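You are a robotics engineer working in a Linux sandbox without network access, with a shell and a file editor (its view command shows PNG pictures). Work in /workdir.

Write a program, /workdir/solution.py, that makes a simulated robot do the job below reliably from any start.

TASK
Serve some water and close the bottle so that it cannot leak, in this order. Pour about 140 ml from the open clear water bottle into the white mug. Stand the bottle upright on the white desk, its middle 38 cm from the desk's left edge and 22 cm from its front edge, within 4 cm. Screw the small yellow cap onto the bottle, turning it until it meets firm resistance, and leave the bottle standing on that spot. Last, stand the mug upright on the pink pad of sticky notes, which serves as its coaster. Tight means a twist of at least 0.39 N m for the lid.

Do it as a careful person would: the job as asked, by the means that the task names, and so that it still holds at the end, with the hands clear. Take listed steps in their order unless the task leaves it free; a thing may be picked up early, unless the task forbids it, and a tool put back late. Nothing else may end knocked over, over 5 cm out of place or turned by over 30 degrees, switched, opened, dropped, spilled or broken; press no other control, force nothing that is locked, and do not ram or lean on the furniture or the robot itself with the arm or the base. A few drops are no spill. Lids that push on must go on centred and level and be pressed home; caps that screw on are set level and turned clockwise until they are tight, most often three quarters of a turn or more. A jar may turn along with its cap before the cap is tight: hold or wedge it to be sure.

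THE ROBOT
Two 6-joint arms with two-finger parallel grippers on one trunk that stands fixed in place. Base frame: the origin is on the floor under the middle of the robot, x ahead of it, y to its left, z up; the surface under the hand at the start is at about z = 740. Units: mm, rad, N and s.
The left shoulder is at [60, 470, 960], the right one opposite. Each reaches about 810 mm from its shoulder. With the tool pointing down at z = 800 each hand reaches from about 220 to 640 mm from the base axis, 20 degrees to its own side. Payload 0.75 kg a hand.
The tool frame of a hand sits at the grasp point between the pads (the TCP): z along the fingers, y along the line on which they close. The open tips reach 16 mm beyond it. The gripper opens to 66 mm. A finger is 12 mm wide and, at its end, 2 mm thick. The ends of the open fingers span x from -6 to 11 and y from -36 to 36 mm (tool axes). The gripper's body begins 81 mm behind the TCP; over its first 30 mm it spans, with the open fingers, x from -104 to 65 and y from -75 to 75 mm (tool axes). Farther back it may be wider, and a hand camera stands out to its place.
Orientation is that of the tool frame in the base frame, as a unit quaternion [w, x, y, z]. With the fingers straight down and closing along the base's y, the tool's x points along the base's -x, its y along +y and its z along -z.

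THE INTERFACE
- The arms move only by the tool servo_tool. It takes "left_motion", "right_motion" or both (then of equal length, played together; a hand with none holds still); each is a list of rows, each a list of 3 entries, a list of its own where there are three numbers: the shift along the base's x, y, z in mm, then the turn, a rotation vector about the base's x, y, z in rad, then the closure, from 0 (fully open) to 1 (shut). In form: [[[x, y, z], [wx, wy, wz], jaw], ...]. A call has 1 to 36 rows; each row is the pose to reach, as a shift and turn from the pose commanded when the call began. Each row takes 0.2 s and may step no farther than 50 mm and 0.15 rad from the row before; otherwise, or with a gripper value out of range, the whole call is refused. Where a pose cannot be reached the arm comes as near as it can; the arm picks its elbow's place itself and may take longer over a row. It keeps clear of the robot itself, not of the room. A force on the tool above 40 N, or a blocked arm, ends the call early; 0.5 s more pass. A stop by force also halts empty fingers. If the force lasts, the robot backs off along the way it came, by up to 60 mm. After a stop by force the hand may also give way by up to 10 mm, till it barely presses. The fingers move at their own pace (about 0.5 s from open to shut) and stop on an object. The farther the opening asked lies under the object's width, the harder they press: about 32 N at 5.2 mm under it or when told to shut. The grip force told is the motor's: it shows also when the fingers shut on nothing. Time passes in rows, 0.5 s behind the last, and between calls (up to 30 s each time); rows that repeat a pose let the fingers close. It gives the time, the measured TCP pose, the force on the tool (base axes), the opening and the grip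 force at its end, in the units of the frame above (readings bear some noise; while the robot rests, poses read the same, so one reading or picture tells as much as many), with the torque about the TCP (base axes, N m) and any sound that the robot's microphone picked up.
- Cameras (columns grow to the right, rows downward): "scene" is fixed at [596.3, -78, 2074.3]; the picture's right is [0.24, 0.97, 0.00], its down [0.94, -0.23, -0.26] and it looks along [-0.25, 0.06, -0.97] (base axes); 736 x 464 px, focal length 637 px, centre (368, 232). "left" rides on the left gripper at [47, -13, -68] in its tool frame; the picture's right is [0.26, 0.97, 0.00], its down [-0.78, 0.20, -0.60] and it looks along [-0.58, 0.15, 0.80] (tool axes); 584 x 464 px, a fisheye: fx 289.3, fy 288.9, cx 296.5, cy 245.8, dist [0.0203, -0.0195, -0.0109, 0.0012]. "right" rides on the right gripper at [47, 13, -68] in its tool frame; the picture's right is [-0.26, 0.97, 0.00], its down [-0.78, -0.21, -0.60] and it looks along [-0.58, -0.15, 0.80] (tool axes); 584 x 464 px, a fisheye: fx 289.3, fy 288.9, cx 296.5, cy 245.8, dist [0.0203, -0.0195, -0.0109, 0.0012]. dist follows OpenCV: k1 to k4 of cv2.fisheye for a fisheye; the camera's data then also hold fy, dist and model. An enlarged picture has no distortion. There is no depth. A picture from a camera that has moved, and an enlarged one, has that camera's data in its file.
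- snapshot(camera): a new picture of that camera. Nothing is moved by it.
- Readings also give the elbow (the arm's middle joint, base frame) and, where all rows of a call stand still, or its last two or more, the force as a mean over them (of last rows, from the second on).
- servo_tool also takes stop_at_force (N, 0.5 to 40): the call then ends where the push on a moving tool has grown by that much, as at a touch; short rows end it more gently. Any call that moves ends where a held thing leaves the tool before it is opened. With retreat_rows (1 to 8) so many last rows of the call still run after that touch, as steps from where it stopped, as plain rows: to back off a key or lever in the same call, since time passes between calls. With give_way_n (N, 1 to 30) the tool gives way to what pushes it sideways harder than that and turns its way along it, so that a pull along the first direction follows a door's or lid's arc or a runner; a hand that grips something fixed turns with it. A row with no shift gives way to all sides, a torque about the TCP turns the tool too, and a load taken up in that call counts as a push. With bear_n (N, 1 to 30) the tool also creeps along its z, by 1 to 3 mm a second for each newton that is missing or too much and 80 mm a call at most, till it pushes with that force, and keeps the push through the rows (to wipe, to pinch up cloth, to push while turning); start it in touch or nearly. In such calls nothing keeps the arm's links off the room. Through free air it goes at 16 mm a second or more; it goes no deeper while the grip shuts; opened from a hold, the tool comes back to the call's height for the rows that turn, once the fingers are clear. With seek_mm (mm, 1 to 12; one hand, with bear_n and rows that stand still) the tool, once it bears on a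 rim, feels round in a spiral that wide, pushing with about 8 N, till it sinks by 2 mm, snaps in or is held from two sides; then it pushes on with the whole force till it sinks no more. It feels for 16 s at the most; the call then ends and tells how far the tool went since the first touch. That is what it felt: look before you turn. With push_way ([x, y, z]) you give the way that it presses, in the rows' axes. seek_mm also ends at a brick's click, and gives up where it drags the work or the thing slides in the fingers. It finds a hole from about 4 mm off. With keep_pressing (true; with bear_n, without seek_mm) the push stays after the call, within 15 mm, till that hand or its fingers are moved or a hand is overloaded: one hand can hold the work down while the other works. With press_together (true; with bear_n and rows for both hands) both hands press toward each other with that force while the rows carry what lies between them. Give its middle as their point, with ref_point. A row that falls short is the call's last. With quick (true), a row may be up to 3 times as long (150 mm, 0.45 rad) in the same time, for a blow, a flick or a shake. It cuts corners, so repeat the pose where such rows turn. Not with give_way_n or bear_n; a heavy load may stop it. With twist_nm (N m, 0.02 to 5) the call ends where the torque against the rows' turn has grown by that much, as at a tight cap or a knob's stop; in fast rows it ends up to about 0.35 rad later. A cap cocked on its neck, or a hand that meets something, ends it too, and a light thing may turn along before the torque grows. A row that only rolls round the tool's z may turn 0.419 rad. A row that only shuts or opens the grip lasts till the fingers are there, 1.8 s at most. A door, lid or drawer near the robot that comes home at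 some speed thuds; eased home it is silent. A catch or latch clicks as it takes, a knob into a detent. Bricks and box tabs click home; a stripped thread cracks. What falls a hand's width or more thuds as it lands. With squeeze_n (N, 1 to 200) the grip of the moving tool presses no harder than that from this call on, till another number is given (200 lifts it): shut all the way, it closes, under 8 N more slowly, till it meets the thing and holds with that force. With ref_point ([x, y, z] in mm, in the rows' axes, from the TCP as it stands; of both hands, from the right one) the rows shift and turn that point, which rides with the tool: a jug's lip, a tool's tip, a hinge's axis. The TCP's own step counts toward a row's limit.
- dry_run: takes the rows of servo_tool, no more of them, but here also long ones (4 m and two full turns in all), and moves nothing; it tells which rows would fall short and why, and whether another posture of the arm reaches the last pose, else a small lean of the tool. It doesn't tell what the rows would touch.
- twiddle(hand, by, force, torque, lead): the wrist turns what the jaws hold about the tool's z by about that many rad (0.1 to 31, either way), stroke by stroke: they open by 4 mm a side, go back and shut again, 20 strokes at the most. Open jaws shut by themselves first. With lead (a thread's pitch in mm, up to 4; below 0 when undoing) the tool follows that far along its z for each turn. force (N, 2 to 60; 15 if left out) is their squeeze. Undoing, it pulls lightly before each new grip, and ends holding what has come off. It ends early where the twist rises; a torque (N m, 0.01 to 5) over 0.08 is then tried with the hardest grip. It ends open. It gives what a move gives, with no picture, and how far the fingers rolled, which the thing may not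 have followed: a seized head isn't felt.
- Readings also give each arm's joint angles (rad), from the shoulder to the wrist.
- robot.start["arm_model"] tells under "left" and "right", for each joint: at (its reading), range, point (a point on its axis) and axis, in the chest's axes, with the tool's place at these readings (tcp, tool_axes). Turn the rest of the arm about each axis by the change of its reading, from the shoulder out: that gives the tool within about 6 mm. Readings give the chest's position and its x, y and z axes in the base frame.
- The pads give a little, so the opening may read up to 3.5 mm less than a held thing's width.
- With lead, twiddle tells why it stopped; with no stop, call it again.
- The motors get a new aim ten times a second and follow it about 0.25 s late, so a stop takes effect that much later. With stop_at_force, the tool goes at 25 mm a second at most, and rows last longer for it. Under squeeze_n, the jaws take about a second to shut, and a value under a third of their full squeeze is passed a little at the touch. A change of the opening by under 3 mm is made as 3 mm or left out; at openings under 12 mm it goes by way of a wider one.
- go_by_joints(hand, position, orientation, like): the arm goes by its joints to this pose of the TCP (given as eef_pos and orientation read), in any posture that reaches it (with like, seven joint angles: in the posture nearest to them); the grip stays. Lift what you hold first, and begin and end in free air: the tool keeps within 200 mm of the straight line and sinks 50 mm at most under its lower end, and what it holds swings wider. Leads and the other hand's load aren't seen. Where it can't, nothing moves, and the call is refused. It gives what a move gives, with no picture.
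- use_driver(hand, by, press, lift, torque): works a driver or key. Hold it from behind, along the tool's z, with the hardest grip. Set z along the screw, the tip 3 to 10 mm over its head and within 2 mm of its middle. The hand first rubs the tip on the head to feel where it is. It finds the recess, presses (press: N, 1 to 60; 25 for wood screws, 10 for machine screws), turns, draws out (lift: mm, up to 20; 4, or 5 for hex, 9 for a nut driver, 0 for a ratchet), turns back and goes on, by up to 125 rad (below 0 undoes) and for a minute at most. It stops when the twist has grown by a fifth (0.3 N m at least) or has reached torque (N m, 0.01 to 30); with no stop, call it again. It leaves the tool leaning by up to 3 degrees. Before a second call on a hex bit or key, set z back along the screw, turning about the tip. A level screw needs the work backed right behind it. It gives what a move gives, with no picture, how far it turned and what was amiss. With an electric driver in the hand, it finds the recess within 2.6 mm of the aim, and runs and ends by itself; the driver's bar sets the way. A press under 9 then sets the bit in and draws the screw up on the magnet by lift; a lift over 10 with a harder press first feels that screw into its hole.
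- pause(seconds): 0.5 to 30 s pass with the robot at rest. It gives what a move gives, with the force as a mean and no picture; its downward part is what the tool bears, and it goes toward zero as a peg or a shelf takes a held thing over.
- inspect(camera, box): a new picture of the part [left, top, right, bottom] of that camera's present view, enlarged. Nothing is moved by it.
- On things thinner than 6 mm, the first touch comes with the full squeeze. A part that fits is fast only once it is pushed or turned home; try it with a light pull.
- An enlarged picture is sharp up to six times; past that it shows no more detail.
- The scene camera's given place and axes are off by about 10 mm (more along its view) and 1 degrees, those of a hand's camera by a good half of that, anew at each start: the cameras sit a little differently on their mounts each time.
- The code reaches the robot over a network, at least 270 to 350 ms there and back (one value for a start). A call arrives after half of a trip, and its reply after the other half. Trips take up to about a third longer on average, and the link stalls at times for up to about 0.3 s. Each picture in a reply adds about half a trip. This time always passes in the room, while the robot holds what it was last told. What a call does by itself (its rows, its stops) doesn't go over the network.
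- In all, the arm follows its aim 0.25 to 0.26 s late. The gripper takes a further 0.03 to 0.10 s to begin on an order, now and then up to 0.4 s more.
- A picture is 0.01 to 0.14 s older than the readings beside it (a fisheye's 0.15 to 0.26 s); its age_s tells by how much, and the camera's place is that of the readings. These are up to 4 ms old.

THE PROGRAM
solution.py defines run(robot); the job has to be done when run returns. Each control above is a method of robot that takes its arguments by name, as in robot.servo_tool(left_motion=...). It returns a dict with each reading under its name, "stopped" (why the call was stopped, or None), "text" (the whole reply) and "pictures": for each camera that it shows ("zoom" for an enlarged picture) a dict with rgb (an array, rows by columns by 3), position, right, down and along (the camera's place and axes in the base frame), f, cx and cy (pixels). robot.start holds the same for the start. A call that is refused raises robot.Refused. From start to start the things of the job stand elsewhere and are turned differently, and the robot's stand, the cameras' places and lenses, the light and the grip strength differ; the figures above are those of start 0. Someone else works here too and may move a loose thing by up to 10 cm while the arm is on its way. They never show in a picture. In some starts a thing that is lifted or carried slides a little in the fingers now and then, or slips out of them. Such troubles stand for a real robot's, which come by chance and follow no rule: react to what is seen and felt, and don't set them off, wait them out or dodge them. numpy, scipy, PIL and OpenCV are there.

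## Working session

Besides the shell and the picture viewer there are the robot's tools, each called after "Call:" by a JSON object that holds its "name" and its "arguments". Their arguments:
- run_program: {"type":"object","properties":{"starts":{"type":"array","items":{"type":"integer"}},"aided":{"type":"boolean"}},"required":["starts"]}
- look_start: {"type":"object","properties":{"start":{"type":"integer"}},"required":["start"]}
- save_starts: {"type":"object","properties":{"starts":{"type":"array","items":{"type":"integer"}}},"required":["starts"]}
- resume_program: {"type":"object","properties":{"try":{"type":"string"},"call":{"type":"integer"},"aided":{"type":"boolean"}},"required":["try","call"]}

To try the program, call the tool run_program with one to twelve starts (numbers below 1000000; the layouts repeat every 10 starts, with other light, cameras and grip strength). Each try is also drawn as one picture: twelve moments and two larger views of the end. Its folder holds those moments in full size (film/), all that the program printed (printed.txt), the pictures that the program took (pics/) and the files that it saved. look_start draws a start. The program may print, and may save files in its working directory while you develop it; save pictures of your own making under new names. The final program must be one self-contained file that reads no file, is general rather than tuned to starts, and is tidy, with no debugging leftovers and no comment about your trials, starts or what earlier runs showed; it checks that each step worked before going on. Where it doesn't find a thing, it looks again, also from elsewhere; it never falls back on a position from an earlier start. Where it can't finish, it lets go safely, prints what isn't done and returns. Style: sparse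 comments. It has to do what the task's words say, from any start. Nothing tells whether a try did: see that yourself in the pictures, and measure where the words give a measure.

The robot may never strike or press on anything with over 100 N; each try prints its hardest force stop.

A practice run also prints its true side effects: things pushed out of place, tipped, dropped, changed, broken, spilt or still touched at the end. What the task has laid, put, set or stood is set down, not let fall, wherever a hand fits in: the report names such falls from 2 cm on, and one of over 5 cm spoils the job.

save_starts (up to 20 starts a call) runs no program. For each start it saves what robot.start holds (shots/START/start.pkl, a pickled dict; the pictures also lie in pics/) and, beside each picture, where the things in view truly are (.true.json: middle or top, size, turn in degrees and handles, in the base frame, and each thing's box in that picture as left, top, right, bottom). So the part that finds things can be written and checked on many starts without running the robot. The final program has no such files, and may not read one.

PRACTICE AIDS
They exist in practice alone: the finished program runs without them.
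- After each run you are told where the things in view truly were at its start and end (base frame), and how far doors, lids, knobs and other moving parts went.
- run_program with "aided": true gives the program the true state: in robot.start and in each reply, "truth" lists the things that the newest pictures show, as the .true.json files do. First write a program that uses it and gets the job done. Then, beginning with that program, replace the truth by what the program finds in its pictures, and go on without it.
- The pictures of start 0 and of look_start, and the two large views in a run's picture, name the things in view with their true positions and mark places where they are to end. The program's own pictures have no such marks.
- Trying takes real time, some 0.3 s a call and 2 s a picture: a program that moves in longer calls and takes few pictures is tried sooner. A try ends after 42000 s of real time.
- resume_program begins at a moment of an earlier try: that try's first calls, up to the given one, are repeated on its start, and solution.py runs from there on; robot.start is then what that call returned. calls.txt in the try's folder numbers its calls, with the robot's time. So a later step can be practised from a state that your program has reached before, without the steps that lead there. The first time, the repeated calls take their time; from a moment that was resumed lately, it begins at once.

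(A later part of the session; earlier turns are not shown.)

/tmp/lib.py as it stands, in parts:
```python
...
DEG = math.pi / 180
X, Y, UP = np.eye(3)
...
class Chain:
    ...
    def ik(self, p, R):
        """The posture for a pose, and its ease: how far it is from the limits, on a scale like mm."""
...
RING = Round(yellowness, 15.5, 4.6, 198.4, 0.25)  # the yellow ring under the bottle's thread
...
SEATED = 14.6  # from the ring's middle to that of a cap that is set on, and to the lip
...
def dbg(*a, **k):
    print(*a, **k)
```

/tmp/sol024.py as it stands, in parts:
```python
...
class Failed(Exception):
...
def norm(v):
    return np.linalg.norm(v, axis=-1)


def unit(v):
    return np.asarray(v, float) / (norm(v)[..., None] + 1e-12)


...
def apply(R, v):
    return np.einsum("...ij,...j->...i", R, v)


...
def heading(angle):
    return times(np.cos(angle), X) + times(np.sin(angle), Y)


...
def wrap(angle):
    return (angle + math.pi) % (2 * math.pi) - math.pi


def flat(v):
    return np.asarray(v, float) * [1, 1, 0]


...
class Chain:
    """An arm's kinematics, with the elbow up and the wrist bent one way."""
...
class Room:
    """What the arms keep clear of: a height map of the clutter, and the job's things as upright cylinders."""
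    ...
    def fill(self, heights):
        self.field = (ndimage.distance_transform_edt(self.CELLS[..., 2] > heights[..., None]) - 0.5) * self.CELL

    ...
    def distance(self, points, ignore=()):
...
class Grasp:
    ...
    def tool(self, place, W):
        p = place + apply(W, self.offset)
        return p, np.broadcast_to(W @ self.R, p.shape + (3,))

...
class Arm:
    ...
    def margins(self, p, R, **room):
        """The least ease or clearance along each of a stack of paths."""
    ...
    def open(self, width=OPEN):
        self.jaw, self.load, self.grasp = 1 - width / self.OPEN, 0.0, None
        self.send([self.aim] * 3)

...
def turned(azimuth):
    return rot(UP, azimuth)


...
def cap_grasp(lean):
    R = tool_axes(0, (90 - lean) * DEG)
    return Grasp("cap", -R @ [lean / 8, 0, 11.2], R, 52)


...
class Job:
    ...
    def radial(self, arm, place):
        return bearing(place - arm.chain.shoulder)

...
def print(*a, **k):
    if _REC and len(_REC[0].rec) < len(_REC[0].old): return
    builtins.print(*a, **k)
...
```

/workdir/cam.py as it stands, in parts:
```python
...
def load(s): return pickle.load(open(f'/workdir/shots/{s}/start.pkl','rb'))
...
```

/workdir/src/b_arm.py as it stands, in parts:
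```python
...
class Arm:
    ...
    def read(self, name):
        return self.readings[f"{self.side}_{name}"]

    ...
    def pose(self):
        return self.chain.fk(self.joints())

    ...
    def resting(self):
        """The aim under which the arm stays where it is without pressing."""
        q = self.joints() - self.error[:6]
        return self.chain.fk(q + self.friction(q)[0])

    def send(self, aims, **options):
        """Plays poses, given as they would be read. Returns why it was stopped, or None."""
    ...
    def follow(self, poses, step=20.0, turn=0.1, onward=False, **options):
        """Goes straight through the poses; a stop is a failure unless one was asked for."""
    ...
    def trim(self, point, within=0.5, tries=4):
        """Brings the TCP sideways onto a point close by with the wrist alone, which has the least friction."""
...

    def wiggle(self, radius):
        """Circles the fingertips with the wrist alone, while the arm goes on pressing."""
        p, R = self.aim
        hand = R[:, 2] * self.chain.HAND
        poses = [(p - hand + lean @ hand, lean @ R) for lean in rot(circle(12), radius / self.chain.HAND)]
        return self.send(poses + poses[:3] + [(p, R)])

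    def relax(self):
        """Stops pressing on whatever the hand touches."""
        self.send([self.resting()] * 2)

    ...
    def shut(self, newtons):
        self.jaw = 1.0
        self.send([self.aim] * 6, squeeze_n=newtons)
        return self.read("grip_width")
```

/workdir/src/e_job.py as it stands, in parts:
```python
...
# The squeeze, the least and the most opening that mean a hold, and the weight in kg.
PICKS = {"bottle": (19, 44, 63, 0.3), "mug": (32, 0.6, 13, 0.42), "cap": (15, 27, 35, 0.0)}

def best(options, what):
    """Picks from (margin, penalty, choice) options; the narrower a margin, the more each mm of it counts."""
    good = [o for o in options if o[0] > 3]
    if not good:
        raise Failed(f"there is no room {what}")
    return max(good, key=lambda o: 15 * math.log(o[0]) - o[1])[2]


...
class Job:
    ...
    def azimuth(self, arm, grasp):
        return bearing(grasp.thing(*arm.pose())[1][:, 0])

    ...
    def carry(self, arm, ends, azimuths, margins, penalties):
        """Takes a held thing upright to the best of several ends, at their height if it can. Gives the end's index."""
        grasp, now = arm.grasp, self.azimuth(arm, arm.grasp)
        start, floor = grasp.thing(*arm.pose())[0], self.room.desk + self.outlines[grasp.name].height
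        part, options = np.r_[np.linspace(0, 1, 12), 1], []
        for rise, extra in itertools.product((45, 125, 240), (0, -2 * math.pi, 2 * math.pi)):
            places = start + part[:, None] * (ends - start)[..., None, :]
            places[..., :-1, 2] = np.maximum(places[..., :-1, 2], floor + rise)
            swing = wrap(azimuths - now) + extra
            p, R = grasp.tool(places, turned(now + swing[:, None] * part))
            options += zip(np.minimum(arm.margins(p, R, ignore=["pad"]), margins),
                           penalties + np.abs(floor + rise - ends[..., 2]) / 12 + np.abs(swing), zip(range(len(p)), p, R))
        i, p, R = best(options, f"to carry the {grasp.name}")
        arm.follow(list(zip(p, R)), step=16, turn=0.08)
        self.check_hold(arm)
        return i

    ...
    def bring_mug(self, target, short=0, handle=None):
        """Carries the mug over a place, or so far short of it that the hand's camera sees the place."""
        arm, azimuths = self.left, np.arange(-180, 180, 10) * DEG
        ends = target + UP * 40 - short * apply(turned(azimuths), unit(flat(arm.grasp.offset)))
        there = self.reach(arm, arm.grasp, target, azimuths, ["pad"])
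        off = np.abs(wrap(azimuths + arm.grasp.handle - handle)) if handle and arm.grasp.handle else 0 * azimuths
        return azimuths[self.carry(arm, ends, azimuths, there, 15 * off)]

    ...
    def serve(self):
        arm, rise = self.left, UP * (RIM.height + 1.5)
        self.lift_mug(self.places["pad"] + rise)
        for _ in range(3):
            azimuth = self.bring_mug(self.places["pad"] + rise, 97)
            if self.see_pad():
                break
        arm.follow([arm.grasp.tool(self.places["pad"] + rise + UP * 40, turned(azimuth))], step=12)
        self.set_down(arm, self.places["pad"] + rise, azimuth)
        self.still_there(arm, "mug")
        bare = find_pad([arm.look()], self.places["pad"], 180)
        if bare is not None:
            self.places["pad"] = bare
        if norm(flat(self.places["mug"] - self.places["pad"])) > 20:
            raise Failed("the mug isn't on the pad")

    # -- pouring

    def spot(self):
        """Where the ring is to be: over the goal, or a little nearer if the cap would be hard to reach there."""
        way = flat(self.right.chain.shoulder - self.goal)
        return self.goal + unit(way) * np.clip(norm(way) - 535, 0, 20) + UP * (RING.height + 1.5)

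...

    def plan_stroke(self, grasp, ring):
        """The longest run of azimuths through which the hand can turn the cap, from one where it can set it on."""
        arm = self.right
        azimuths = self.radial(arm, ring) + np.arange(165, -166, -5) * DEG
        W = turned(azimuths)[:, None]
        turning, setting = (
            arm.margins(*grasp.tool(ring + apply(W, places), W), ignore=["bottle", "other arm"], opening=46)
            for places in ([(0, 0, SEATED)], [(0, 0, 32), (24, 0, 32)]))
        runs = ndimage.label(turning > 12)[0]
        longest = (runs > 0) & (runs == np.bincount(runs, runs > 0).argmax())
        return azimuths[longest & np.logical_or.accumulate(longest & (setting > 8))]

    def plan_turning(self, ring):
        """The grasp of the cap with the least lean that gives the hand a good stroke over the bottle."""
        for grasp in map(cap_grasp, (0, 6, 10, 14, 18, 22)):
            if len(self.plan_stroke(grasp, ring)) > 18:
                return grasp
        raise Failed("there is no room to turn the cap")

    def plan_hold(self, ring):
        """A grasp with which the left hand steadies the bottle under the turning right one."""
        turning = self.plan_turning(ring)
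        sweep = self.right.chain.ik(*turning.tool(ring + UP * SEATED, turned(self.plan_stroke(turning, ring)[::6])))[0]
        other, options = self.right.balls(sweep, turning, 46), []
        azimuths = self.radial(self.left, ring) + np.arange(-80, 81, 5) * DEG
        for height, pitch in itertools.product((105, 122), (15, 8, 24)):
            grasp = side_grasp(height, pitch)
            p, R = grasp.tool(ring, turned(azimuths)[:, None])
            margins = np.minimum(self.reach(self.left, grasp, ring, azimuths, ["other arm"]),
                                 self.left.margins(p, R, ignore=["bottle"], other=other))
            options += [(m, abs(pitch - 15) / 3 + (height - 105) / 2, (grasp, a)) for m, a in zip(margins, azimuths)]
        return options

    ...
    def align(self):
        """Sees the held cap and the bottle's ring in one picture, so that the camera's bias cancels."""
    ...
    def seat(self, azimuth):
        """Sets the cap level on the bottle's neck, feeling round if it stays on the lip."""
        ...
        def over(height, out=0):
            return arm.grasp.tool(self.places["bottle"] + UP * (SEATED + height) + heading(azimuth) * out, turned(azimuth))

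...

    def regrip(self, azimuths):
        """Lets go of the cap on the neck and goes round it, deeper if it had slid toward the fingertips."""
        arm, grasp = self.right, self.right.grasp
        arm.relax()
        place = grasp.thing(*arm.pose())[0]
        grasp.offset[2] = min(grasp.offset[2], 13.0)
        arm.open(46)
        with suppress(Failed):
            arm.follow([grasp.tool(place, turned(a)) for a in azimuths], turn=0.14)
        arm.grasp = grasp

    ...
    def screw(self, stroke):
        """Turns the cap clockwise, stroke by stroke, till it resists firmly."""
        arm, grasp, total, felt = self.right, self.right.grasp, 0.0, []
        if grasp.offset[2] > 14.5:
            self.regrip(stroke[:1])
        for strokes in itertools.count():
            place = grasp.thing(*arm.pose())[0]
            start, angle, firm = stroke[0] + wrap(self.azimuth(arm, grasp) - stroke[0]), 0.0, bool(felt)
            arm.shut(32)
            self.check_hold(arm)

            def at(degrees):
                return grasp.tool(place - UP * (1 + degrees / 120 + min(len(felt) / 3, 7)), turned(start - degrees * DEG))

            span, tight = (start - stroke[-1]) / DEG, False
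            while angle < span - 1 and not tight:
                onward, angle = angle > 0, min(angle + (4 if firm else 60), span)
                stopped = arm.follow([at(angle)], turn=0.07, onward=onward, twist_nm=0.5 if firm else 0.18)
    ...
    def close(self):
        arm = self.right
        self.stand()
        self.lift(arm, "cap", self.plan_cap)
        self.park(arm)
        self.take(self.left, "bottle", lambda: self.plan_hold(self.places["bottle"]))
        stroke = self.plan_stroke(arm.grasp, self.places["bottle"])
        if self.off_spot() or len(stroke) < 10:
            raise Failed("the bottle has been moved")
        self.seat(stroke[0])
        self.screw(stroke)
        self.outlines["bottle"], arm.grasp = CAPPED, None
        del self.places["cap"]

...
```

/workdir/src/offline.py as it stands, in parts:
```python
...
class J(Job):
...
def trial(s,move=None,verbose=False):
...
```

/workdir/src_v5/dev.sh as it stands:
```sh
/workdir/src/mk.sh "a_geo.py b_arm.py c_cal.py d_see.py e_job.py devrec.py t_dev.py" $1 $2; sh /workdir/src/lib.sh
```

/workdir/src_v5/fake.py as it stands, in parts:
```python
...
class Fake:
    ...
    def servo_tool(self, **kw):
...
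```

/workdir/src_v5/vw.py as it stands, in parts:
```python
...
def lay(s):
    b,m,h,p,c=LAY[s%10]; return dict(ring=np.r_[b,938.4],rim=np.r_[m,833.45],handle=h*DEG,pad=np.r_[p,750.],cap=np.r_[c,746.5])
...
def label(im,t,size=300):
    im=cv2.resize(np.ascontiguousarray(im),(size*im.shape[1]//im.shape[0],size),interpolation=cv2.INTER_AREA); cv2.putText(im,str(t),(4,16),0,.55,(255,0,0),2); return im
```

Call:
{"name": "resume_program", "arguments": {"try": "024_start29", "call": 184, "aided": true}}

```text
start 29: the program ran to its end; ended at 356 s after 2 calls; force stops 0; side effects: water bottle is still touched; water bottle/cap is still touched; picture: runs/025_start29/film.png
truly, at the start (base frame, mm): water bottle middle [624.0, -82.0, 846.0], turned -151.0 degrees; mug middle [553.0, 161.0, 787.0], turned 31.0 degrees; white desk top top [630.0, -550.0, 740.0], turned -90.0 degrees; sticky notes middle [367.0, 155.0, 745.0], turned -21.0 degrees; wax heater lid middle [396.0, -294.0, 847.0], turned -90.0 degrees; lid middle [350.0, -140.0, 746.0], turned -90.0 degrees; wax heater middle [396.0, -294.0, 783.0], turned -90.0 degrees; heater dial middle [362.0, -382.0, 786.0], turned to 0.0 degrees (shut 0.0, open 240.0); wax heater cord middle [481.0, -308.0, 747.0]; wax heater plug middle [556.0, -297.0, 760.0], turned -72.0 degrees
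truly, at the end (base frame, mm): water bottle middle [461.0, -95.0, 847.0], turned -164.0 degrees; mug middle [490.0, 67.0, 787.0], turned 28.0 degrees; white desk top top [630.0, -550.0, 740.0], turned -90.0 degrees; sticky notes middle [367.0, 155.0, 745.0], turned -21.0 degrees; lid middle [462.0, -96.0, 953.0], turned 49.0 degrees; wax heater lid middle [396.0, -294.0, 847.0], turned -90.0 degrees; screw middle [578.0, 55.0, 742.0], turned -83.0 degrees; screw middle [592.0, 51.0, 742.0], turned -100.0 degrees; wax heater middle [396.0, -294.0, 783.0], turned -90.0 degrees; screw middle [613.0, 48.0, 742.0], turned -95.0 degrees; screw middle [603.0, 60.0, 742.0], turned -88.0 degrees; wax heater cord middle [481.0, -308.0, 747.0]; wax heater plug middle [556.0, -297.0, 760.0], turned -72.0 degrees; screw middle [625.0, 57.0, 742.0], turned -80.0 degrees; screw middle [637.0, 45.0, 742.0], turned -70.0 degrees; mouse middle [658.0, -226.0, 761.0], turned -82.0 degrees
truly, parts that move: heater dial turns from 0 (shut) to 240 (open) degrees: 0 at the start, 0 to 0 on the way, 0 at the end; carton flap turns from 0 (shut) to 170 (open) degrees: 26.9 at the start, 26.9 to 26.9 on the way, 26.9 at the end
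start 347.2 [461.7, -98.5, 972.7] [24.5, 23.8, 11.2] 30.7 None
    []
    [461.0, -95.0, 847.0] 1 [461.0, -96.0, 960.0] 1
seek 354.3 [462.6, -97.9, 964.7] [-19.0, -17.6, -9.2] 30.7 stopped in row 2 (right hand): it sank and bears again, or is held from two sides; the commanded pose is now the measured one
    ['the right tool went since the first touch: [0.9, 0.3, -8.0]', 'stopped in row 2 (right hand): it sank and bears again, or is held from two sides; the commanded pose is now the measured one']
    [461.0, -95.0, 847.0] 1 [462.0, -96.0, 953.0] 1
still 355.6 [462.5, -98.0, 964.7] [-18.3, -16.9, -8.9] 30.7 None
    []
    [461.0, -95.0, 847.0] 1 [462.0, -96.0, 953.0] 1
```

```bash
cd /workdir; head -c 700 solution.py; ls runs | tail -4
```

```text
import numpy as np
def show(r, tag):
    t = {x['name']: x for x in r.get('truth', [])}
    B, L = t.get('water bottle'), t.get('lid')
    print(tag, r['time'], r['right_eef_pos'], r['right_contact_force'], r['right_grip_width'], r['stopped'])
    print('   ', [l for l in r['text'].split('\n') if not l.startswith(('left', 'right', 'chest', 'time'))])
    if B and L: print('   ', B['centre'], B['tilt'], L['centre'], L['tilt'])
def run(robot):
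    show(robot.start, 'start')
    r = robot.servo_tool(right_motion=[[[0, 0, 0], [0, 0, 0], 1.0]] * 2, bear_n=6, seek_mm=6, push_way=[0, 0, -1])
    show(r, 'seek')
    r = robot.servo_tool(right_motion=[[[0, 0, 0], [0, 0, 0], 1.0]] * 2)
    show(r, 'st024_start22
024_start28
024_start29
025_start29
```

Call:
{"name": "resume_program", "arguments": {"try": "024_start29", "call": 196, "aided": true}}

```text
start 29: the program ran to its end; ended at 379 s after 2 calls; force stops 0; side effects: water bottle is still touched; water bottle/cap is still touched; picture: runs/026_start29/film.png
truly, at the start (base frame, mm): water bottle middle [624.0, -82.0, 846.0], turned -151.0 degrees; mug middle [553.0, 161.0, 787.0], turned 31.0 degrees; white desk top top [630.0, -550.0, 740.0], turned -90.0 degrees; sticky notes middle [367.0, 155.0, 745.0], turned -21.0 degrees; wax heater lid middle [396.0, -294.0, 847.0], turned -90.0 degrees; lid middle [350.0, -140.0, 746.0], turned -90.0 degrees; wax heater middle [396.0, -294.0, 783.0], turned -90.0 degrees; heater dial middle [362.0, -382.0, 786.0], turned to 0.0 degrees (shut 0.0, open 240.0); wax heater cord middle [481.0, -308.0, 747.0]; wax heater plug middle [556.0, -297.0, 760.0], turned -72.0 degrees
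truly, at the end (base frame, mm): water bottle middle [461.0, -95.0, 847.0], turned -165.0 degrees; mug middle [490.0, 67.0, 787.0], turned 28.0 degrees; white desk top top [630.0, -550.0, 740.0], turned -90.0 degrees; sticky notes middle [367.0, 155.0, 745.0], turned -21.0 degrees; lid middle [464.0, -96.0, 957.0], turned 49.0 degrees; wax heater lid middle [396.0, -294.0, 847.0], turned -90.0 degrees; screw middle [578.0, 55.0, 742.0], turned -83.0 degrees; wax pot middle [396.0, -294.0, 797.0], turned -90.0 degrees; screw middle [592.0, 51.0, 742.0], turned -100.0 degrees; wax heater middle [396.0, -294.0, 783.0], turned -90.0 degrees; screw middle [613.0, 48.0, 742.0], turned -95.0 degrees; screw middle [603.0, 60.0, 742.0], turned -88.0 degrees; wax heater cord middle [481.0, -308.0, 747.0]; wax heater plug middle [556.0, -297.0, 760.0], turned -72.0 degrees; screw middle [625.0, 57.0, 742.0], turned -80.0 degrees; screw middle [637.0, 45.0, 742.0], turned -70.0 degrees
truly, parts that move: heater dial turns from 0 (shut) to 240 (open) degrees: 0 at the start, 0 to 0 on the way, 0 at the end
start 374.2 [464.9, -98.4, 973.5] [24.3, 23.0, 11.8] 30.7 None
    []
    [461.0, -95.0, 847.0] 2 [465.0, -96.0, 961.0] 2
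seek 377.8 [465.0, -97.7, 969.1] [-18.3, -16.8, -8.0] 30.7 stopped in row 2 (right hand): it sank and bears again, or is held from two sides; the commanded pose is now the measured one
    ['the right tool went since the first touch: [0.2, 0.5, -4.3]', 'stopped in row 2 (right hand): it sank and bears again, or is held from two sides; the commanded pose is now the measured one']
    [461.0, -95.0, 847.0] 2 [464.0, -96.0, 957.0] 15
still 379.1 [465.0, -97.7, 969.1] [-5.9, -5.6, -1.8] 30.7 None
    []
    [461.0, -95.0, 847.0] 2 [464.0, -96.0, 957.0] 15
```

```bash
cd /workdir; cat > solution.py <<'EOF'
import numpy as np
def show(r, tag):
    t = {x['name']: x for x in r.get('truth', [])}
    B, L = t.get('water bottle'), t.get('lid')
    print(tag, r['time'], r['right_eef_pos'], r['right_contact_force'], r['right_grip_width'])
    print('   ', [l for l in r['text'].split('\n') if not l.startswith(('left', 'right', 'chest', 'time'))])
    if B and L: print('   ', B['centre'], B['tilt'], L['centre'], L['tilt'])
def run(robot):
    show(robot.start, 'start')
    still = [[[0, 0, 0], [0, 0, 0], 1.0]]
    show(robot.servo_tool(right_motion=still * 5, squeeze_n=32), 'squeeze')
    for _ in range(2):
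        show(robot.servo_tool(right_motion=still * 2, bear_n=4, seek_mm=6, push_way=[0, 0, -1]), 'seek')
EOF
```

```text
(no output)
```

Call:
{"name": "resume_program", "arguments": {"try": "024_start29", "call": 196, "aided": true}}

```text
start 29: the program ran to its end; ended at 408 s after 3 calls; force stops 0; side effects: water bottle is still touched; water bottle/cap is still touched; picture: runs/027_start29/film.png
truly, at the start (base frame, mm): water bottle middle [624.0, -82.0, 846.0], turned -151.0 degrees; mug middle [553.0, 161.0, 787.0], turned 31.0 degrees; white desk top top [630.0, -550.0, 740.0], turned -90.0 degrees; sticky notes middle [367.0, 155.0, 745.0], turned -21.0 degrees; wax heater lid middle [396.0, -294.0, 847.0], turned -90.0 degrees; lid middle [350.0, -140.0, 746.0], turned -90.0 degrees; wax heater middle [396.0, -294.0, 783.0], turned -90.0 degrees; heater dial middle [362.0, -382.0, 786.0], turned to 0.0 degrees (shut 0.0, open 240.0); wax heater cord middle [481.0, -308.0, 747.0]; wax heater plug middle [556.0, -297.0, 760.0], turned -72.0 degrees
truly, at the end (base frame, mm): water bottle middle [460.0, -96.0, 847.0], turned -166.0 degrees; mug middle [490.0, 67.0, 787.0], turned 28.0 degrees; white desk top top [630.0, -550.0, 740.0], turned -90.0 degrees; sticky notes middle [367.0, 155.0, 745.0], turned -21.0 degrees; lid middle [463.0, -95.0, 954.0], turned 48.0 degrees; wax heater lid middle [396.0, -294.0, 847.0], turned -90.0 degrees; screw middle [578.0, 55.0, 742.0], turned -83.0 degrees; wax pot middle [396.0, -294.0, 797.0], turned -90.0 degrees; wax heater middle [396.0, -294.0, 783.0], turned -90.0 degrees; screw middle [592.0, 51.0, 742.0], turned -100.0 degrees; screw middle [613.0, 48.0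, 742.0], turned -95.0 degrees; screw middle [603.0, 60.0, 742.0], turned -88.0 degrees; wax heater cord middle [481.0, -308.0, 747.0]; wax heater plug middle [556.0, -297.0, 760.0], turned -72.0 degrees; screw middle [625.0, 57.0, 742.0], turned -80.0 degrees; screw middle [637.0, 45.0, 742.0], turned -70.0 degrees
truly, parts that move: heater dial turns from 0 (shut) to 240 (open) degrees: 0 at the start, 0 to 0 on the way, 0 at the end
start 374.2 [464.9, -98.4, 973.5] [24.3, 23.0, 11.8] 30.7
    []
    [461.0, -95.0, 847.0] 2 [465.0, -96.0, 961.0] 2
squeeze 376.0 [464.9, -98.4, 973.4] [23.2, 21.8, 12.4] 30.2
    []
    [461.0, -95.0, 847.0] 2 [465.0, -96.0, 961.0] 2
seek 390.0 [461.2, -99.2, 965.7] [-9.1, -8.3, -1.8] 30.2
    ['the right tool went since the first touch: [-3.7, -1.0, -7.6]', 'stopped in row 2 (right hand): it sank and bears again, or is held from two sides; the commanded pose is now the measured one']
    [459.0, -96.0, 847.0] 1 [461.0, -97.0, 953.0] 1
seek 407.8 [463.0, -96.8, 965.5] [17.4, 17.3, 19.4] 30.4
    ['the right tool went since the first touch: [1.4, 1.8, -0.2]']
    [460.0, -96.0, 847.0] 2 [463.0, -95.0, 954.0] 2
```

```bash
cd /workdir; cat src/offline.py src/fake.py src/lib.sh src/vw.py; cp -r src src_v6
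```

```text
import sys; sys.path.insert(0,'/workdir/src')
from vw import *
import lib
from fake import Fake
D=loadrun('019_start10'); ROOMS=pickle.load(open('/workdir/rooms.pkl','rb'))
LENS={s:mk([v for v in D['V']['survey'] if v['side']==s][0]) for s in ('left','right')}
class F(Fake):
    def go_by_joints(self,**k): return dict(self.state,stopped=None)
class J(Job):
    def __init__(self,s,move=None,verbose=False):
        self.f=F(D['start']); self.f.thing={}
        super().__init__(self.f); T=lay(s); c,a,b,H=ROOMS[s]
        for arm in self.arms: arm.lens=LENS[arm.side]; arm.SAG=arm.SAG*0; arm.BAND=arm.BAND*0; arm.BAND_PER_NM=arm.BAND_PER_NM*0
        for arm in self.arms: self.park(arm)
        self.places.update(bottle=T['ring'],mug=T['rim'],cap=T['cap'],pad=T['pad']); self.room.handle=T['handle']
        if move: 
            self.places[move[0]]=self.places[move[0]]+move[1]
        self.goal=flat(T['cap'])+[120,60,738.5]; self.room.fill(H); self.room.desk=738.5; self.ml=0; self.tw=0
        for arm in self.arms:
            def shut(n,arm=arm):
                self.f.thing[arm.side]={19:56,22:56,32:3 if arm.side=='left' else 30,15:30}[n]
                return Arm.shut(arm,n)
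            arm.shut=shut
            def opn(width=66,arm=arm):
                self.f.thing[arm.side]=0; Arm.open(arm,width)
            arm.open=opn; arm.look=lambda *a:None
        lib.find_pad=lambda *a:None
    def still_there(self,arm,name): return True
    def see_pad(self): return True
    def align(self): pass
    def see_slide(self,way): self.left.travel(*self.plan_view(self.right.grasp.thing(*self.right.pose())[0]-UP*30,way,(45,55,65)))
    def find(self,arm,name): self.room.lost.discard(name)
    def gauge(self):
        if self.tipping: self.ml=max(self.ml,(self.tipping[2]-88)*22)
        return self.ml
    def twist(self):
        a=self.azimuth(self.right,self.right.grasp)
        if self.right.jaw==1 and self.last is not None: self.tw+=max(0,wrap(self.last-a))/DEG if abs(wrap(self.last-a))<1.1 and wrap(self.last-a)>0 else 0
        self.last=a
        return 0.05+max(0,self.tw-245)*0.025
    last=None
    def set_down(self,arm,place,azimuth):
        g=arm.grasp; arm.follow([g.tool(place,turned(azimuth))]); self.places[g.name]=place
        if g.name=='mug': self.room.handle=None if g.handle is None else g.handle+azimuth
        lib.print('set down',g.name,place,np.degrees(azimuth))
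        self.let_go(arm,g)
    def screw(self,stroke):
        self.info=f'lean {np.degrees(np.arccos(-self.right.grasp.R[2,2])):.0f} stroke {5*len(stroke)-5}'; Job.screw(self,stroke)
def trial(s,move=None,verbose=False):
    lib.print=print if verbose else (lambda *a,**k:None)
    j=J(s,move); t=time.time()
    for name in ('pour','stand','close','check_bottle','serve','check_bottle'):
        try: getattr(j,name)()
        except Failed as e:
            if verbose:
                import traceback; traceback.print_exc()
            return f'{name}: {e}'
    return f'ok {j.info} robot {j.f.state["time"]:.0f}s calls {j.f.calls} cpu {time.time()-t:.1f}'
if __name__=='__main__':
    for s in map(int,sys.argv[1:]): print(s,trial(s,verbose=len(sys.argv)==2))
import numpy as np, copy, pickle
from scipy.spatial.transform import Rotation
class Fake:
    """ideal kinematic robot for checking plans"""
    class Refused(Exception): pass
    def __init__(self, start):
        self.start = start; self.state = {k: copy.copy(v) for k, v in start.items() if k != 'pictures'}
        self.aim = {}
        for s in ('left', 'right'):
            w, x, y, z = start[s + '_orientation']
            self.aim[s] = (np.array(start[s + '_eef_pos'], float), Rotation.from_quat([x, y, z, w]))
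        self.rows = 0; self.calls = 0; self.log = []
    def servo_tool(self, **kw):
        self.calls += 1
        for s in ('left', 'right'):
            rows = kw.get(s + '_motion')
            if not rows: continue
            assert 1 <= len(rows) <= 36
            p0, R0 = self.aim[s]; last = (np.zeros(3), Rotation.identity())
            for d, w, j in rows:
                r = Rotation.from_rotvec(w)
                assert np.linalg.norm(np.array(d) - last[0]) <= 50 and (r * last[1].inv()).magnitude() <= 0.15 and 0 <= j <= 1
                last = np.array(d), r
                self.log.append((s, p0 + d, (r * R0).as_matrix()))
            self.rows += len(rows)
            self.aim[s] = p0 + last[0], last[1] * R0
            x, y, z, w = self.aim[s][1].as_quat()
            self.state[s + '_eef_pos'] = self.aim[s][0].tolist(); self.state[s + '_orientation'] = [w, x, y, z]
            self.state[s + '_grip_width'] = max(66 * (1 - j), getattr(self, 'thing', {}).get(s, 0))
            self.state['time'] += 0.2 * len(rows) + 0.85
        return dict(self.state, stopped=None, text='')
    def pause(self, seconds): return dict(self.state, stopped=None, text='')
cd /workdir/src; cat a_geo.py b_arm.py c_cal.py d_see.py e_job.py > /tmp/lib.py; printf '\ndef dbg(*a, **k):\n    print(*a, **k)\n' >> /tmp/lib.py
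import sys,pickle,json,time; sys.path[:0]=['/tmp','/workdir','/workdir/src']
from lib import *
np.set_printoptions(precision=2, suppress=True, linewidth=190)
def mk(d):
    v=View.__new__(View); v.__dict__.update(d)
    if 'hidden' not in d: v.hidden=np.zeros(v.rgb.shape[:2],bool)
    return v
def loadrun(r): return pickle.load(open(f'/workdir/runs/{r}/rec.pkl','rb'))
def sheet(ims,cols,path='/tmp/a.png'):
    h=max(i.shape[0] for i in ims); w=max(i.shape[1] for i in ims); rows=-(-len(ims)//cols)
    W=np.zeros((rows*h,cols*w,3),np.uint8)
    for k,i in enumerate(ims):
        if i.ndim==2: i=np.dstack([i]*3)
        W[k//cols*h:k//cols*h+i.shape[0],k%cols*w:k%cols*w+i.shape[1]]=np.clip(np.nan_to_num(i),0,255)
    cv2.imwrite(path,W[...,::-1])
def rgbat(v,P): return np.dstack([v.sample(v.rgb[...,c],P) for c in range(3)])
LAY={0:((574,-49),(449,32),-179,(283,219),(300,-140)),1:((468,-136),(394,56),-170,(305,196),(300,-140)),2:((581,-142),(377,-33),159,(398,156),(300,-190)),3:((596,-137),(352,38),-109,(448,153),(300,-190)),4:((606,-20),(399,115),-126,(330,268),(300,-90)),5:((582,-73),(377,25),-11,(416,201),(300,-140)),6:((503,-165),(302,-39),166,(337,152),(300,-190)),7:((561,-19),(334,120),-97,(498,224),(300,-140)),8:((611,-23),(349,129),-1,(452,261),(350,-90)),9:((624,-82),(537,151),31,(367,155),(350,-140))}
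def lay(s):
    b,m,h,p,c=LAY[s%10]; return dict(ring=np.r_[b,938.4],rim=np.r_[m,833.45],handle=h*DEG,pad=np.r_[p,750.],cap=np.r_[c,746.5])
def truth(d,n,names=('water bottle','mug','lid','sticky notes')):
    for k in range(n,-1,-1):
        t=d['rec'][k][2].get('truth')
        if t: return {x['name']:(x['centre'],x.get('yaw'),x.get('tilt')) for x in t if x['name'] in names}
def views(d): return [(n,mk(v)) for n,v in d['views']]
def label(im,t,size=300):
    im=cv2.resize(np.ascontiguousarray(im),(size*im.shape[1]//im.shape[0],size),interpolation=cv2.INTER_AREA); cv2.putText(im,str(t),(4,16),0,.55,(255,0,0),2); return im
```

```bash
cd /workdir; cat > /tmp/f1.py <<'EOF'
import sys,glob; sys.path.insert(0,'/workdir/src')
from vw import *
rows=[]
for f in sorted(glob.glob('/workdir/runs/02[1-4]_*/rec.pkl')):
    d=pickle.load(open(f,'rb')); out=[]
    for side in ('left','right'):
        ch=Chain(d['start'],side)
        for c,kw,r in d['rec']:
            if side+'_motion' in kw:
                w,x,y,z=r[side+'_orientation']; R=Rotation.from_quat([x,y,z,w]).as_matrix(); p=np.array(r[side+'_eef_pos'])
                q,_=ch.ik(p,R)
                far=norm(p-R[:,2]*ch.HAND-ch.shoulder); out.append((ch.REACH-6-far,norm(r[side+'_contact_force']),q[4]/DEG,bool(r['stopped'])))
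    out=np.array(out); 
    print(f.split('/')[-2],[ (int(out[(out[:,0]>=a)&(out[:,0]<b),1].max(initial=0))) for a,b in zip([-10,5,10,15,20,25,30,40,60],[5,10,15,20,25,30,40,60,500])])
EOF
python3 /tmp/f1.py
cat > /tmp/f2.py <<'EOF'
import sys; sys.path.insert(0,'/workdir/src')
from offline import *
for s in (0,2,4,5,7,8,9):
    j=J(s); arm=j.right
    for shift in (20,24):
        way=flat(arm.chain.shoulder-j.goal); ring=j.goal+unit(way)*np.clip(norm(way)-535+ (shift-20)*3,0,shift)+UP*(RING.height+1.5)
        j.places['bottle']=ring; j.places['mug']=np.array([400,150,833.]); line=[]
        for lean in (0,6,10,14,18,22):
            grasp=cap_grasp(lean); az=j.radial(arm,ring)+np.arange(165,-166,-5)*DEG; W=turned(az)[:,None]
            turning,setting=(arm.margins(*grasp.tool(ring+apply(W,places),W),ignore=["bottle","other arm"],opening=46) for places in ([(0,0,SEATED)],[(0,0,32),(24,0,32)]))
            runs=ndimage.label(turning>12)[0]; L=(runs>0)&(runs==np.bincount(runs,runs>0).argmax())
            line.append(f'{lean}: L{L.sum()*5} T{turning.max():.0f} S{setting.max():.0f}')
        print(s,shift,round(norm(way)),' | '.join(line))
EOF
python3 /tmp/f2.py
```

```text
021_start20 [0, 32, 24, 0, 0, 28, 33, 20, 22]
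022_start21 [34, 37, 17, 22, 32, 35, 24, 27, 22]
022_start26 [0, 36, 0, 33, 0, 29, 27, 25, 25]
023_start22 [0, 33, 0, 0, 0, 27, 28, 26, 31]
023_start23 [0, 33, 0, 0, 0, 26, 25, 21, 22]
023_start24 [33, 35, 35, 30, 0, 31, 26, 8, 27]
023_start27 [0, 34, 34, 30, 25, 30, 31, 24, 26]
023_start28 [10, 34, 28, 0, 0, 28, 27, 0, 25]
023_start29 [35, 35, 33, 0, 0, 24, 28, 25, 25]
024_start22 [0, 33, 0, 0, 24, 29, 27, 14, 24]
024_start28 [0, 34, 34, 0, 29, 34, 29, 0, 25]
024_start29 [36, 36, 38, 35, 0, 34, 29, 29, 27]
0 20 531 0: L335 T31 S25 | 6: L335 T35 S25 | 10: L255 T35 S35 | 14: L235 T35 S35 | 18: L215 T35 S35 | 22: L215 T35 S35
0 24 531 0: L335 T35 S32 | 6: L335 T35 S32 | 10: L295 T35 S35 | 14: L255 T35 S35 | 18: L235 T35 S35 | 22: L225 T35 S35
2 20 495 0: L335 T35 S35 | 6: L335 T35 S35 | 10: L335 T35 S35 | 14: L335 T35 S35 | 18: L315 T35 S35 | 22: L285 T35 S35
2 24 495 0: L335 T35 S35 | 6: L335 T35 S35 | 10: L335 T35 S35 | 14: L335 T35 S35 | 18: L315 T35 S35 | 22: L285 T35 S35
4 20 569 0: L335 T15 S8 | 6: L195 T35 S9 | 10: L185 T35 S20 | 14: L185 T35 S34 | 18: L185 T35 S35 | 22: L185 T35 S35
4 24 569 0: L335 T18 S12 | 6: L215 T35 S12 | 10: L205 T35 S24 | 14: L195 T35 S35 | 18: L195 T35 S35 | 22: L185 T35 S35
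5 20 531 0: L335 T31 S25 | 6: L335 T35 S25 | 10: L255 T35 S35 | 14: L235 T35 S35 | 18: L215 T35 S35 | 22: L215 T35 S35
5 24 531 0: L335 T35 S32 | 6: L335 T35 S32 | 10: L295 T35 S35 | 14: L255 T35 S35 | 18: L235 T35 S35 | 22: L225 T35 S35
7 20 531 0: L335 T31 S25 | 6: L335 T35 S25 | 10: L255 T35 S35 | 14: L235 T35 S35 | 18: L215 T35 S35 | 22: L215 T35 S35
7 24 531 0: L335 T35 S32 | 6: L335 T35 S32 | 10: L295 T35 S35 | 14: L255 T35 S35 | 18: L235 T35 S35 | 22: L225 T35 S35
8 20 601 0: L0 T-16 S-22 | 6: L0 T4 S-22 | 10: L65 T18 S-11 | 14: L105 T32 S3 | 18: L125 T35 S18 | 22: L135 T35 S32
8 24 601 0: L0 T-13 S-19 | 6: L0 T8 S-18 | 10: L85 T22 S-7 | 14: L115 T35 S7 | 18: L135 T35 S21 | 22: L145 T35 S35
9 20 566 0: L335 T17 S11 | 6: L205 T35 S11 | 10: L195 T35 S22 | 14: L195 T35 S35 | 18: L185 T35 S35 | 22: L185 T35 S35
9 24 566 0: L335 T21 S14 | 6: L235 T35 S15 | 10: L215 T35 S26 | 14: L205 T35 S35 | 18: L195 T35 S35 | 22: L195 T35 S35
```

```bash
cd /workdir; python3 - <<'EOF'
import re
p='src/e_job.py'; s=open(p).read()
def rep(a,b,n=1):
    global s
    assert s.count(a)==n,(a,s.count(a)); s=s.replace(a,b)
rep('"cap": (15, 27, 35, 0.0)}','"cap": (32, 27, 35, 0.0)}')
rep('itertools.product((45, 125, 240)','itertools.product((60, 125, 240)')
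rep('ends = target + UP * 40 - short','ends = target + UP * 52 - short')
rep('self.places["pad"] + rise + UP * 40','self.places["pad"] + rise + UP * 52')
rep('np.clip(norm(way) - 535, 0, 20)','np.clip(norm(way) - 523, 0, 23)')
a=s.index('    def plan_stroke('); b=s.index('    def plan_hold(')
s=s[:a]+'''    def plan_stroke(self, grasp, ring):
        """The longest run of azimuths through which the hand can turn the cap, and the margins for setting it on."""
        arm = self.right
        azimuths = self.radial(arm, ring) + np.arange(165, -166, -5) * DEG
        W = turned(azimuths)[:, None]
        turning, setting = (
            arm.margins(*grasp.tool(ring + apply(W, places), W), ignore=["bottle", "other arm"], opening=46)
            for places in ([(0, 0, SEATED)], [(0, 0, 32), (24, 0, 32)]))
        runs = ndimage.label(turning > 12)[0]
        longest = (runs > 0) & (runs == np.bincount(runs, runs > 0).argmax())
        return azimuths[longest], setting[longest]

    def plan_turning(self, ring):
        """A grasp of the cap that leans no more than is needed for a good stroke over the bottle."""
        options = []
        for lean in (0, 6, 10, 14, 18, 22):
            stroke, setting = self.plan_stroke(cap_grasp(lean), ring)
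            options.append((min(setting.max(initial=0), len(stroke), 20), 0.3 * lean, cap_grasp(lean)))
        return best(options, "to turn the cap")

'''+s[b:]
rep('''        sweep = self.right.chain.ik(*turning.tool(ring + UP * SEATED, turned(self.plan_stroke(turning, ring)[::6])))[0]
''','''        stroke = self.plan_stroke(turning, ring)[0]
        sweep = self.right.chain.ik(*turning.tool(ring + UP * SEATED, turned(stroke[::6])))[0]
''')
a=s.index('        for _ in range(3):\n            arm.follow([over(17, 24)]'); b=s.index('    def regrip(')
s=s[:a]+'''        for _ in range(3):
            arm.follow([over(17, 24)], step=10)
            self.align()
            with suppress(Failed):
                arm.follow([over(17), over(11)], step=4)
                arm.trim(over(11)[0], within=0.5)
                arm.shift(UP * (over(-3)[0] - arm.pose()[0]), step=2.5)
            dbg("pressed", arm.pose()[0] - over(0)[0], arm.read("contact_force"))
            if norm(flat(arm.pose()[0] - over(0)[0])) < 4:
                if arm.pose()[0][2] > over(3.3)[0][2]:
                    arm.feel()
                    dbg("felt", arm.pose()[0] - over(0)[0], arm.readings["stopped"])
                break
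            arm.shift(UP * (over(19)[0] - arm.pose()[0]), step=5)
        if arm.pose()[0][2] > over(3.3)[0][2]:
            raise Failed("the cap didn't go on the neck")

'''+s[b:]
rep('''            self.regrip(stroke[:1])
''','''            self.regrip([self.azimuth(arm, grasp)])
''')
rep('''            start, angle, firm = stroke[0] + wrap(self.azimuth(arm, grasp) - stroke[0]), 0.0, bool(felt)
''','''            start, angle, firm = stroke.mean() + wrap(self.azimuth(arm, grasp) - stroke.mean()), 0.0, bool(felt)
''')
rep('''        stroke = self.plan_stroke(arm.grasp, self.places["bottle"])
''','''        stroke, setting = self.plan_stroke(arm.grasp, self.places["bottle"])
''')
rep('self.seat(stroke[0])','self.seat(stroke[np.argmax(setting > min(setting.max() - 2, 22))])')
rep('            arm.shut(32)\n','            arm.shut(PICKS["cap"][0])\n')
open(p,'w').write(s)
p='src/b_arm.py'; s=open(p).read()
a=s.index('    def wiggle('); b=s.index('    def relax(')
s=s[:a]+'''    def feel(self):
        """Presses down lightly and feels round till what is held sinks into its seat."""
        self.send([self.aim] * 2, bear_n=4, seek_mm=6, push_way=[0, 0, -1])
        self.aim, self.adrift = self.resting(), True

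'''+s[b:]
open(p,'w').write(s)
EOF
grep -n "def pour_options" -A32 src/e_job.py; sh src/dev.sh; cd src; python3 offline.py 0 1 2 3 4 5 6 7 8 9
```

```text
321:    def pour_options(self, grasp):
322-        """Points to pour onto and azimuths, with the margin and the penalty of each pair."""
323-        side, extra = choices(np.arange(-75, -5, 3) * DEG, (0, 10, 20))
324-        rims, azimuths = self.places["mug"] + times(extra, UP), self.radial(self.right, self.places["mug"]) + side
325-        p, R = pouring(grasp, rims[:, None], azimuths[:, None], TILTS)
326-        margins = self.right.margins(p, R, grasp=grasp, opening=58, ignore=["mug", "other arm"])
327-        return rims, azimuths, margins, 0.8 * extra + 3 * np.abs(side + 0.7)
328-
329-    def plan_bottle(self, ahead=True):
330-        """A grasp from the side with which the bottle can also be poured from and stood on its spot."""
331-        arm, options, sides = self.right, [], np.arange(-70, -5, 5) * DEG
332-        for pitch in (20, 15, 27):
333-            grasp, ring = side_grasp(GRIP_HEIGHT, pitch), self.places["bottle"]
334-            later = self.reach(arm, grasp, self.spot(), self.radial(arm, self.spot()) + sides, ["other arm"]).max()
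335-            if ahead:
336-                later = min(later, self.pour_options(grasp)[2].max())
337-            here = self.reach(arm, grasp, ring, self.radial(arm, ring) + sides, ["other arm"])
338-            options += [(min(m, later), abs(pitch - 20) / 2 + 5 * abs(side + 0.5),
339-                         (grasp, self.radial(arm, ring) + side)) for m, side in zip(here, sides)]
340-        return options
341-
342-    def plan_view(self, target, way, pitches, other=None):
343-        """A pose of the left hand whose camera looks at a point from about the given side."""
344-        arm = self.left
345-        azimuth, pitch, distance = choices(np.arange(-180, 180, 10) * DEG, pitches, (230, 270, 310))
346-        R = tool_axes(azimuth, pitch * DEG)
347-        p = arm.vantage(target, distance, R)
348-        off = np.abs(wrap(bearing(p + apply(R, arm.lens.mount[0]) - target) - way))
349-        margins = arm.margins(p[:, None], R[:, None], other=other) - 100 * (off > 100 * DEG)
350-        return best(zip(margins, 8 * off ** 2 + distance / 15 + abs(pitch - pitches[1]) / 3, zip(p, R)), "to look")
351-
352-    def elbow_room(self, rim, handle):
353-        """The narrowest margin of the work on the bottle if the mug stood there."""
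0 ok lean 0 stroke 330 robot 254s calls 103 cpu 1.7
1 ok lean 0 stroke 330 robot 250s calls 103 cpu 1.6
2 ok lean 0 stroke 330 robot 255s calls 104 cpu 1.6
3 ok lean 0 stroke 330 robot 248s calls 103 cpu 1.5
4 ok lean 10 stroke 190 robot 249s calls 110 cpu 1.5
5 ok lean 0 stroke 330 robot 248s calls 103 cpu 1.5
6 ok lean 0 stroke 330 robot 282s calls 114 cpu 3.1
7 ok lean 0 stroke 330 robot 250s calls 103 cpu 1.5
8 ok lean 18 stroke 130 robot 276s calls 118 cpu 1.4
9 ok lean 10 stroke 200 robot 286s calls 119 cpu 2.7
```

```bash
cd /workdir/src; cat > /tmp/mv.py <<'EOF'
import sys; sys.path.insert(0,'/workdir/src')
from offline import *
rng=np.random.default_rng(int(sys.argv[1])); KEY=dict(bottle='ring',mug='rim',cap='cap',pad='pad'); RAD=dict(bottle=32,mug=42,cap=16,pad=52)
n=bad=0
while n<int(sys.argv[2]):
    s=int(rng.integers(10)); name=rng.choice(list(KEY)); v=heading(rng.uniform(0,7))*rng.uniform(40,100); T=lay(s); p=T[KEY[name]]+v
    if any(norm(flat(p-T[KEY[k]]))<RAD[name]+RAD[k]+10 for k in KEY if k!=name): continue
    goal=flat(T['cap'])+[120,60,0]
    if p[0]<goal[0]-220+RAD[name] or p[1]>goal[1]+380-RAD[name]: continue
    room=Room(); room.desk=738.5; room.fill(ROOMS[s][3])
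    if room.distance((flat(p)+UP*750)[None])[0]<RAD[name]+5: continue
    if name!='mug' and norm(flat(p-T['rim']-heading(T['handle'])*60))<RAD[name]+20: continue
    n+=1; r=trial(s,(name,v))
    if not r.startswith('ok'): bad+=1; print(s,name,v.round(),p.round(),r,flush=True)
print(bad,'of',n)
EOF
(python3 /tmp/mv.py 1 120 > /tmp/mv1.txt 2>&1 &) ; python3 /tmp/mv.py 2 120; sleep 20; cat /tmp/mv1.txt
```

```text
2 cap [71. 38.  0.] [ 371. -152.  746.] close: there is no room to take the cap
5 cap [86. -4.  0.] [ 386. -144.  746.] close: there is no room to take the cap
5 cap [34. 32.  0.] [ 334. -108.  746.] close: there is no room to take the cap
5 cap [-49. -78.  -0.] [ 251. -218.  746.] close: there is no room to take the cap
9 bottle [23. 73.  0.] [647.  -9. 938.] pour: there is no room to pour
1 cap [48. 24.  0.] [ 348. -116.  746.] close: there is no room to take the cap
1 cap [-31. -29.  -0.] [ 269. -169.  746.] close: there is no room to take the cap
7 cap [49.  2.  0.] [ 349. -138.  746.] close: there is no room to take the cap
9 cap [ 28. -34.   0.] [ 378. -174.  746.] close: the right hand finds no clear way to [ 330. -430. 1130.]
6 cap [ 14. -50.   0.] [ 314. -240.  746.] close: there is no room to take the cap
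3 cap [54. -2.  0.] [ 354. -192.  746.] close: there is no room to take the cap
2 cap [46. -5.  0.] [ 346. -195.  746.] close: there is no room to take the cap
6 cap [56.  4.  0.] [ 356. -186.  746.] close: there is no room to take the cap
1 cap [78. 24.  0.] [ 378. -116.  746.] close: there is no room to take the cap
1 bottle [-56. -34.  -0.] [ 412. -170.  938.] pour: there is no room to pour
8 cap [59. 15.  0.] [409. -75. 746.] close: there is no room to take the cap
8 cap [94. 12.  0.] [444. -78. 746.] stand: there is no room to carry the bottle
3 cap [-57.  -2.  -0.] [ 243. -192.  746.] close: there is no room to take the cap
5 cap [-58.  -8.  -0.] [ 242. -148.  746.] close: there is no room to take the cap
7 cap [ 95. -11.   0.] [ 395. -151.  746.] close: there is no room to take the cap
1 cap [52.  4.  0.] [ 352. -136.  746.] close: there is no room to take the cap
1 cap [86. 33.  0.] [ 386. -107.  746.] stand: there is no room to carry the bottle
9 cap [54. 48.  0.] [404. -92. 746.] close: there is no room to take the cap
4 cap [ 46. -20.   0.] [ 346. -110.  746.] close: there is no room to take the cap
5 cap [44.  8.  0.] [ 344. -132.  746.] close: there is no room to take the cap
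7 pad [63. 17.  0.] [561. 241. 750.] serve: there is no room to carry the mug
1 cap [-37. -82.  -0.] [ 263. -222.  746.] close: there is no room to take the cap
3 cap [62. 41.  0.] [ 362. -149.  746.] close: there is no room to take the cap
0 cap [ 31. -29.   0.] [ 331. -169.  746.] close: there is no room to take the cap
7 cap [-59.  -9.  -0.] [ 241. -149.  746.] close: there is no room to take the cap
30 of 120
4 cap [45. 18.  0.] [345. -72. 746.] close: there is no room to take the cap
4 cap [53. 56.  0.] [353. -34. 746.] close: there is no room to take the cap
5 cap [-77. -36.  -0.] [ 223. -176.  746.] close: there is no room to take the cap
2 cap [ 52. -24.   0.] [ 352. -214.  746.] close: there is no room to take the cap
0 cap [20. 61.  0.] [320. -79. 746.] close: the right hand finds no clear way to [ 330. -430. 1130.]
1 cap [39. 49.  0.] [339. -91. 746.] close: there is no room to take the cap
2 cap [ 77. -33.   0.] [ 377. -223.  746.] close: there is no room to take the cap
9 cap [ 41. -41.   0.] [ 391. -181.  746.] close: the right hand finds no clear way to [ 330. -430. 1130.]
5 cap [-53.   2.   0.] [ 247. -138.  746.] close: there is no room to take the cap
4 cap [43. 87.  0.] [343.  -3. 746.] close: there is no room to take the cap
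5 cap [-19. -38.  -0.] [ 281. -178.  746.] close: there is no room to take the cap
6 cap [-16. -39.  -0.] [ 284. -229.  746.] close: there is no room to take the cap
0 cap [  7. -49.   0.] [ 307. -189.  746.] close: there is no room to take the cap
4 cap [57. 21.  0.] [357. -69. 746.] close: there is no room to take the cap
3 cap [56. 69.  0.] [ 356. -121.  746.] close: there is no room to take the cap
4 bottle [-9. 69.  0.] [597.  49. 938.] pour: there is no room to pour
3 cap [-71. -15.  -0.] [ 229. -205.  746.] close: there is no room to take the cap
3 pad [79. 15.  0.] [527. 168. 750.] serve: there is no room to carry the mug
1 cap [-72.  37.   0.] [ 228. -103.  746.] close: there is no room to take the cap
0 cap [ 55. -27.   0.] [ 355. -167.  746.] close: there is no room to take the cap
4 cap [42. -9.  0.] [342. -99. 746.] close: there is no room to take the cap
3 cap [-65.   4.   0.] [ 235. -186.  746.] close: there is no room to take the cap
0 cap [ 51. -10.   0.] [ 351. -150.  746.] close: there is no room to take the cap
3 cap [-48. -45.  -0.] [ 252. -235.  746.] close: there is no room to take the cap
4 cap [39.  8.  0.] [339. -82. 746.] close: there is no room to take the cap
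9 cap [77. 39.  0.] [ 427. -101.  746.] stand: there is no room to carry the bottle
26 of 120
```

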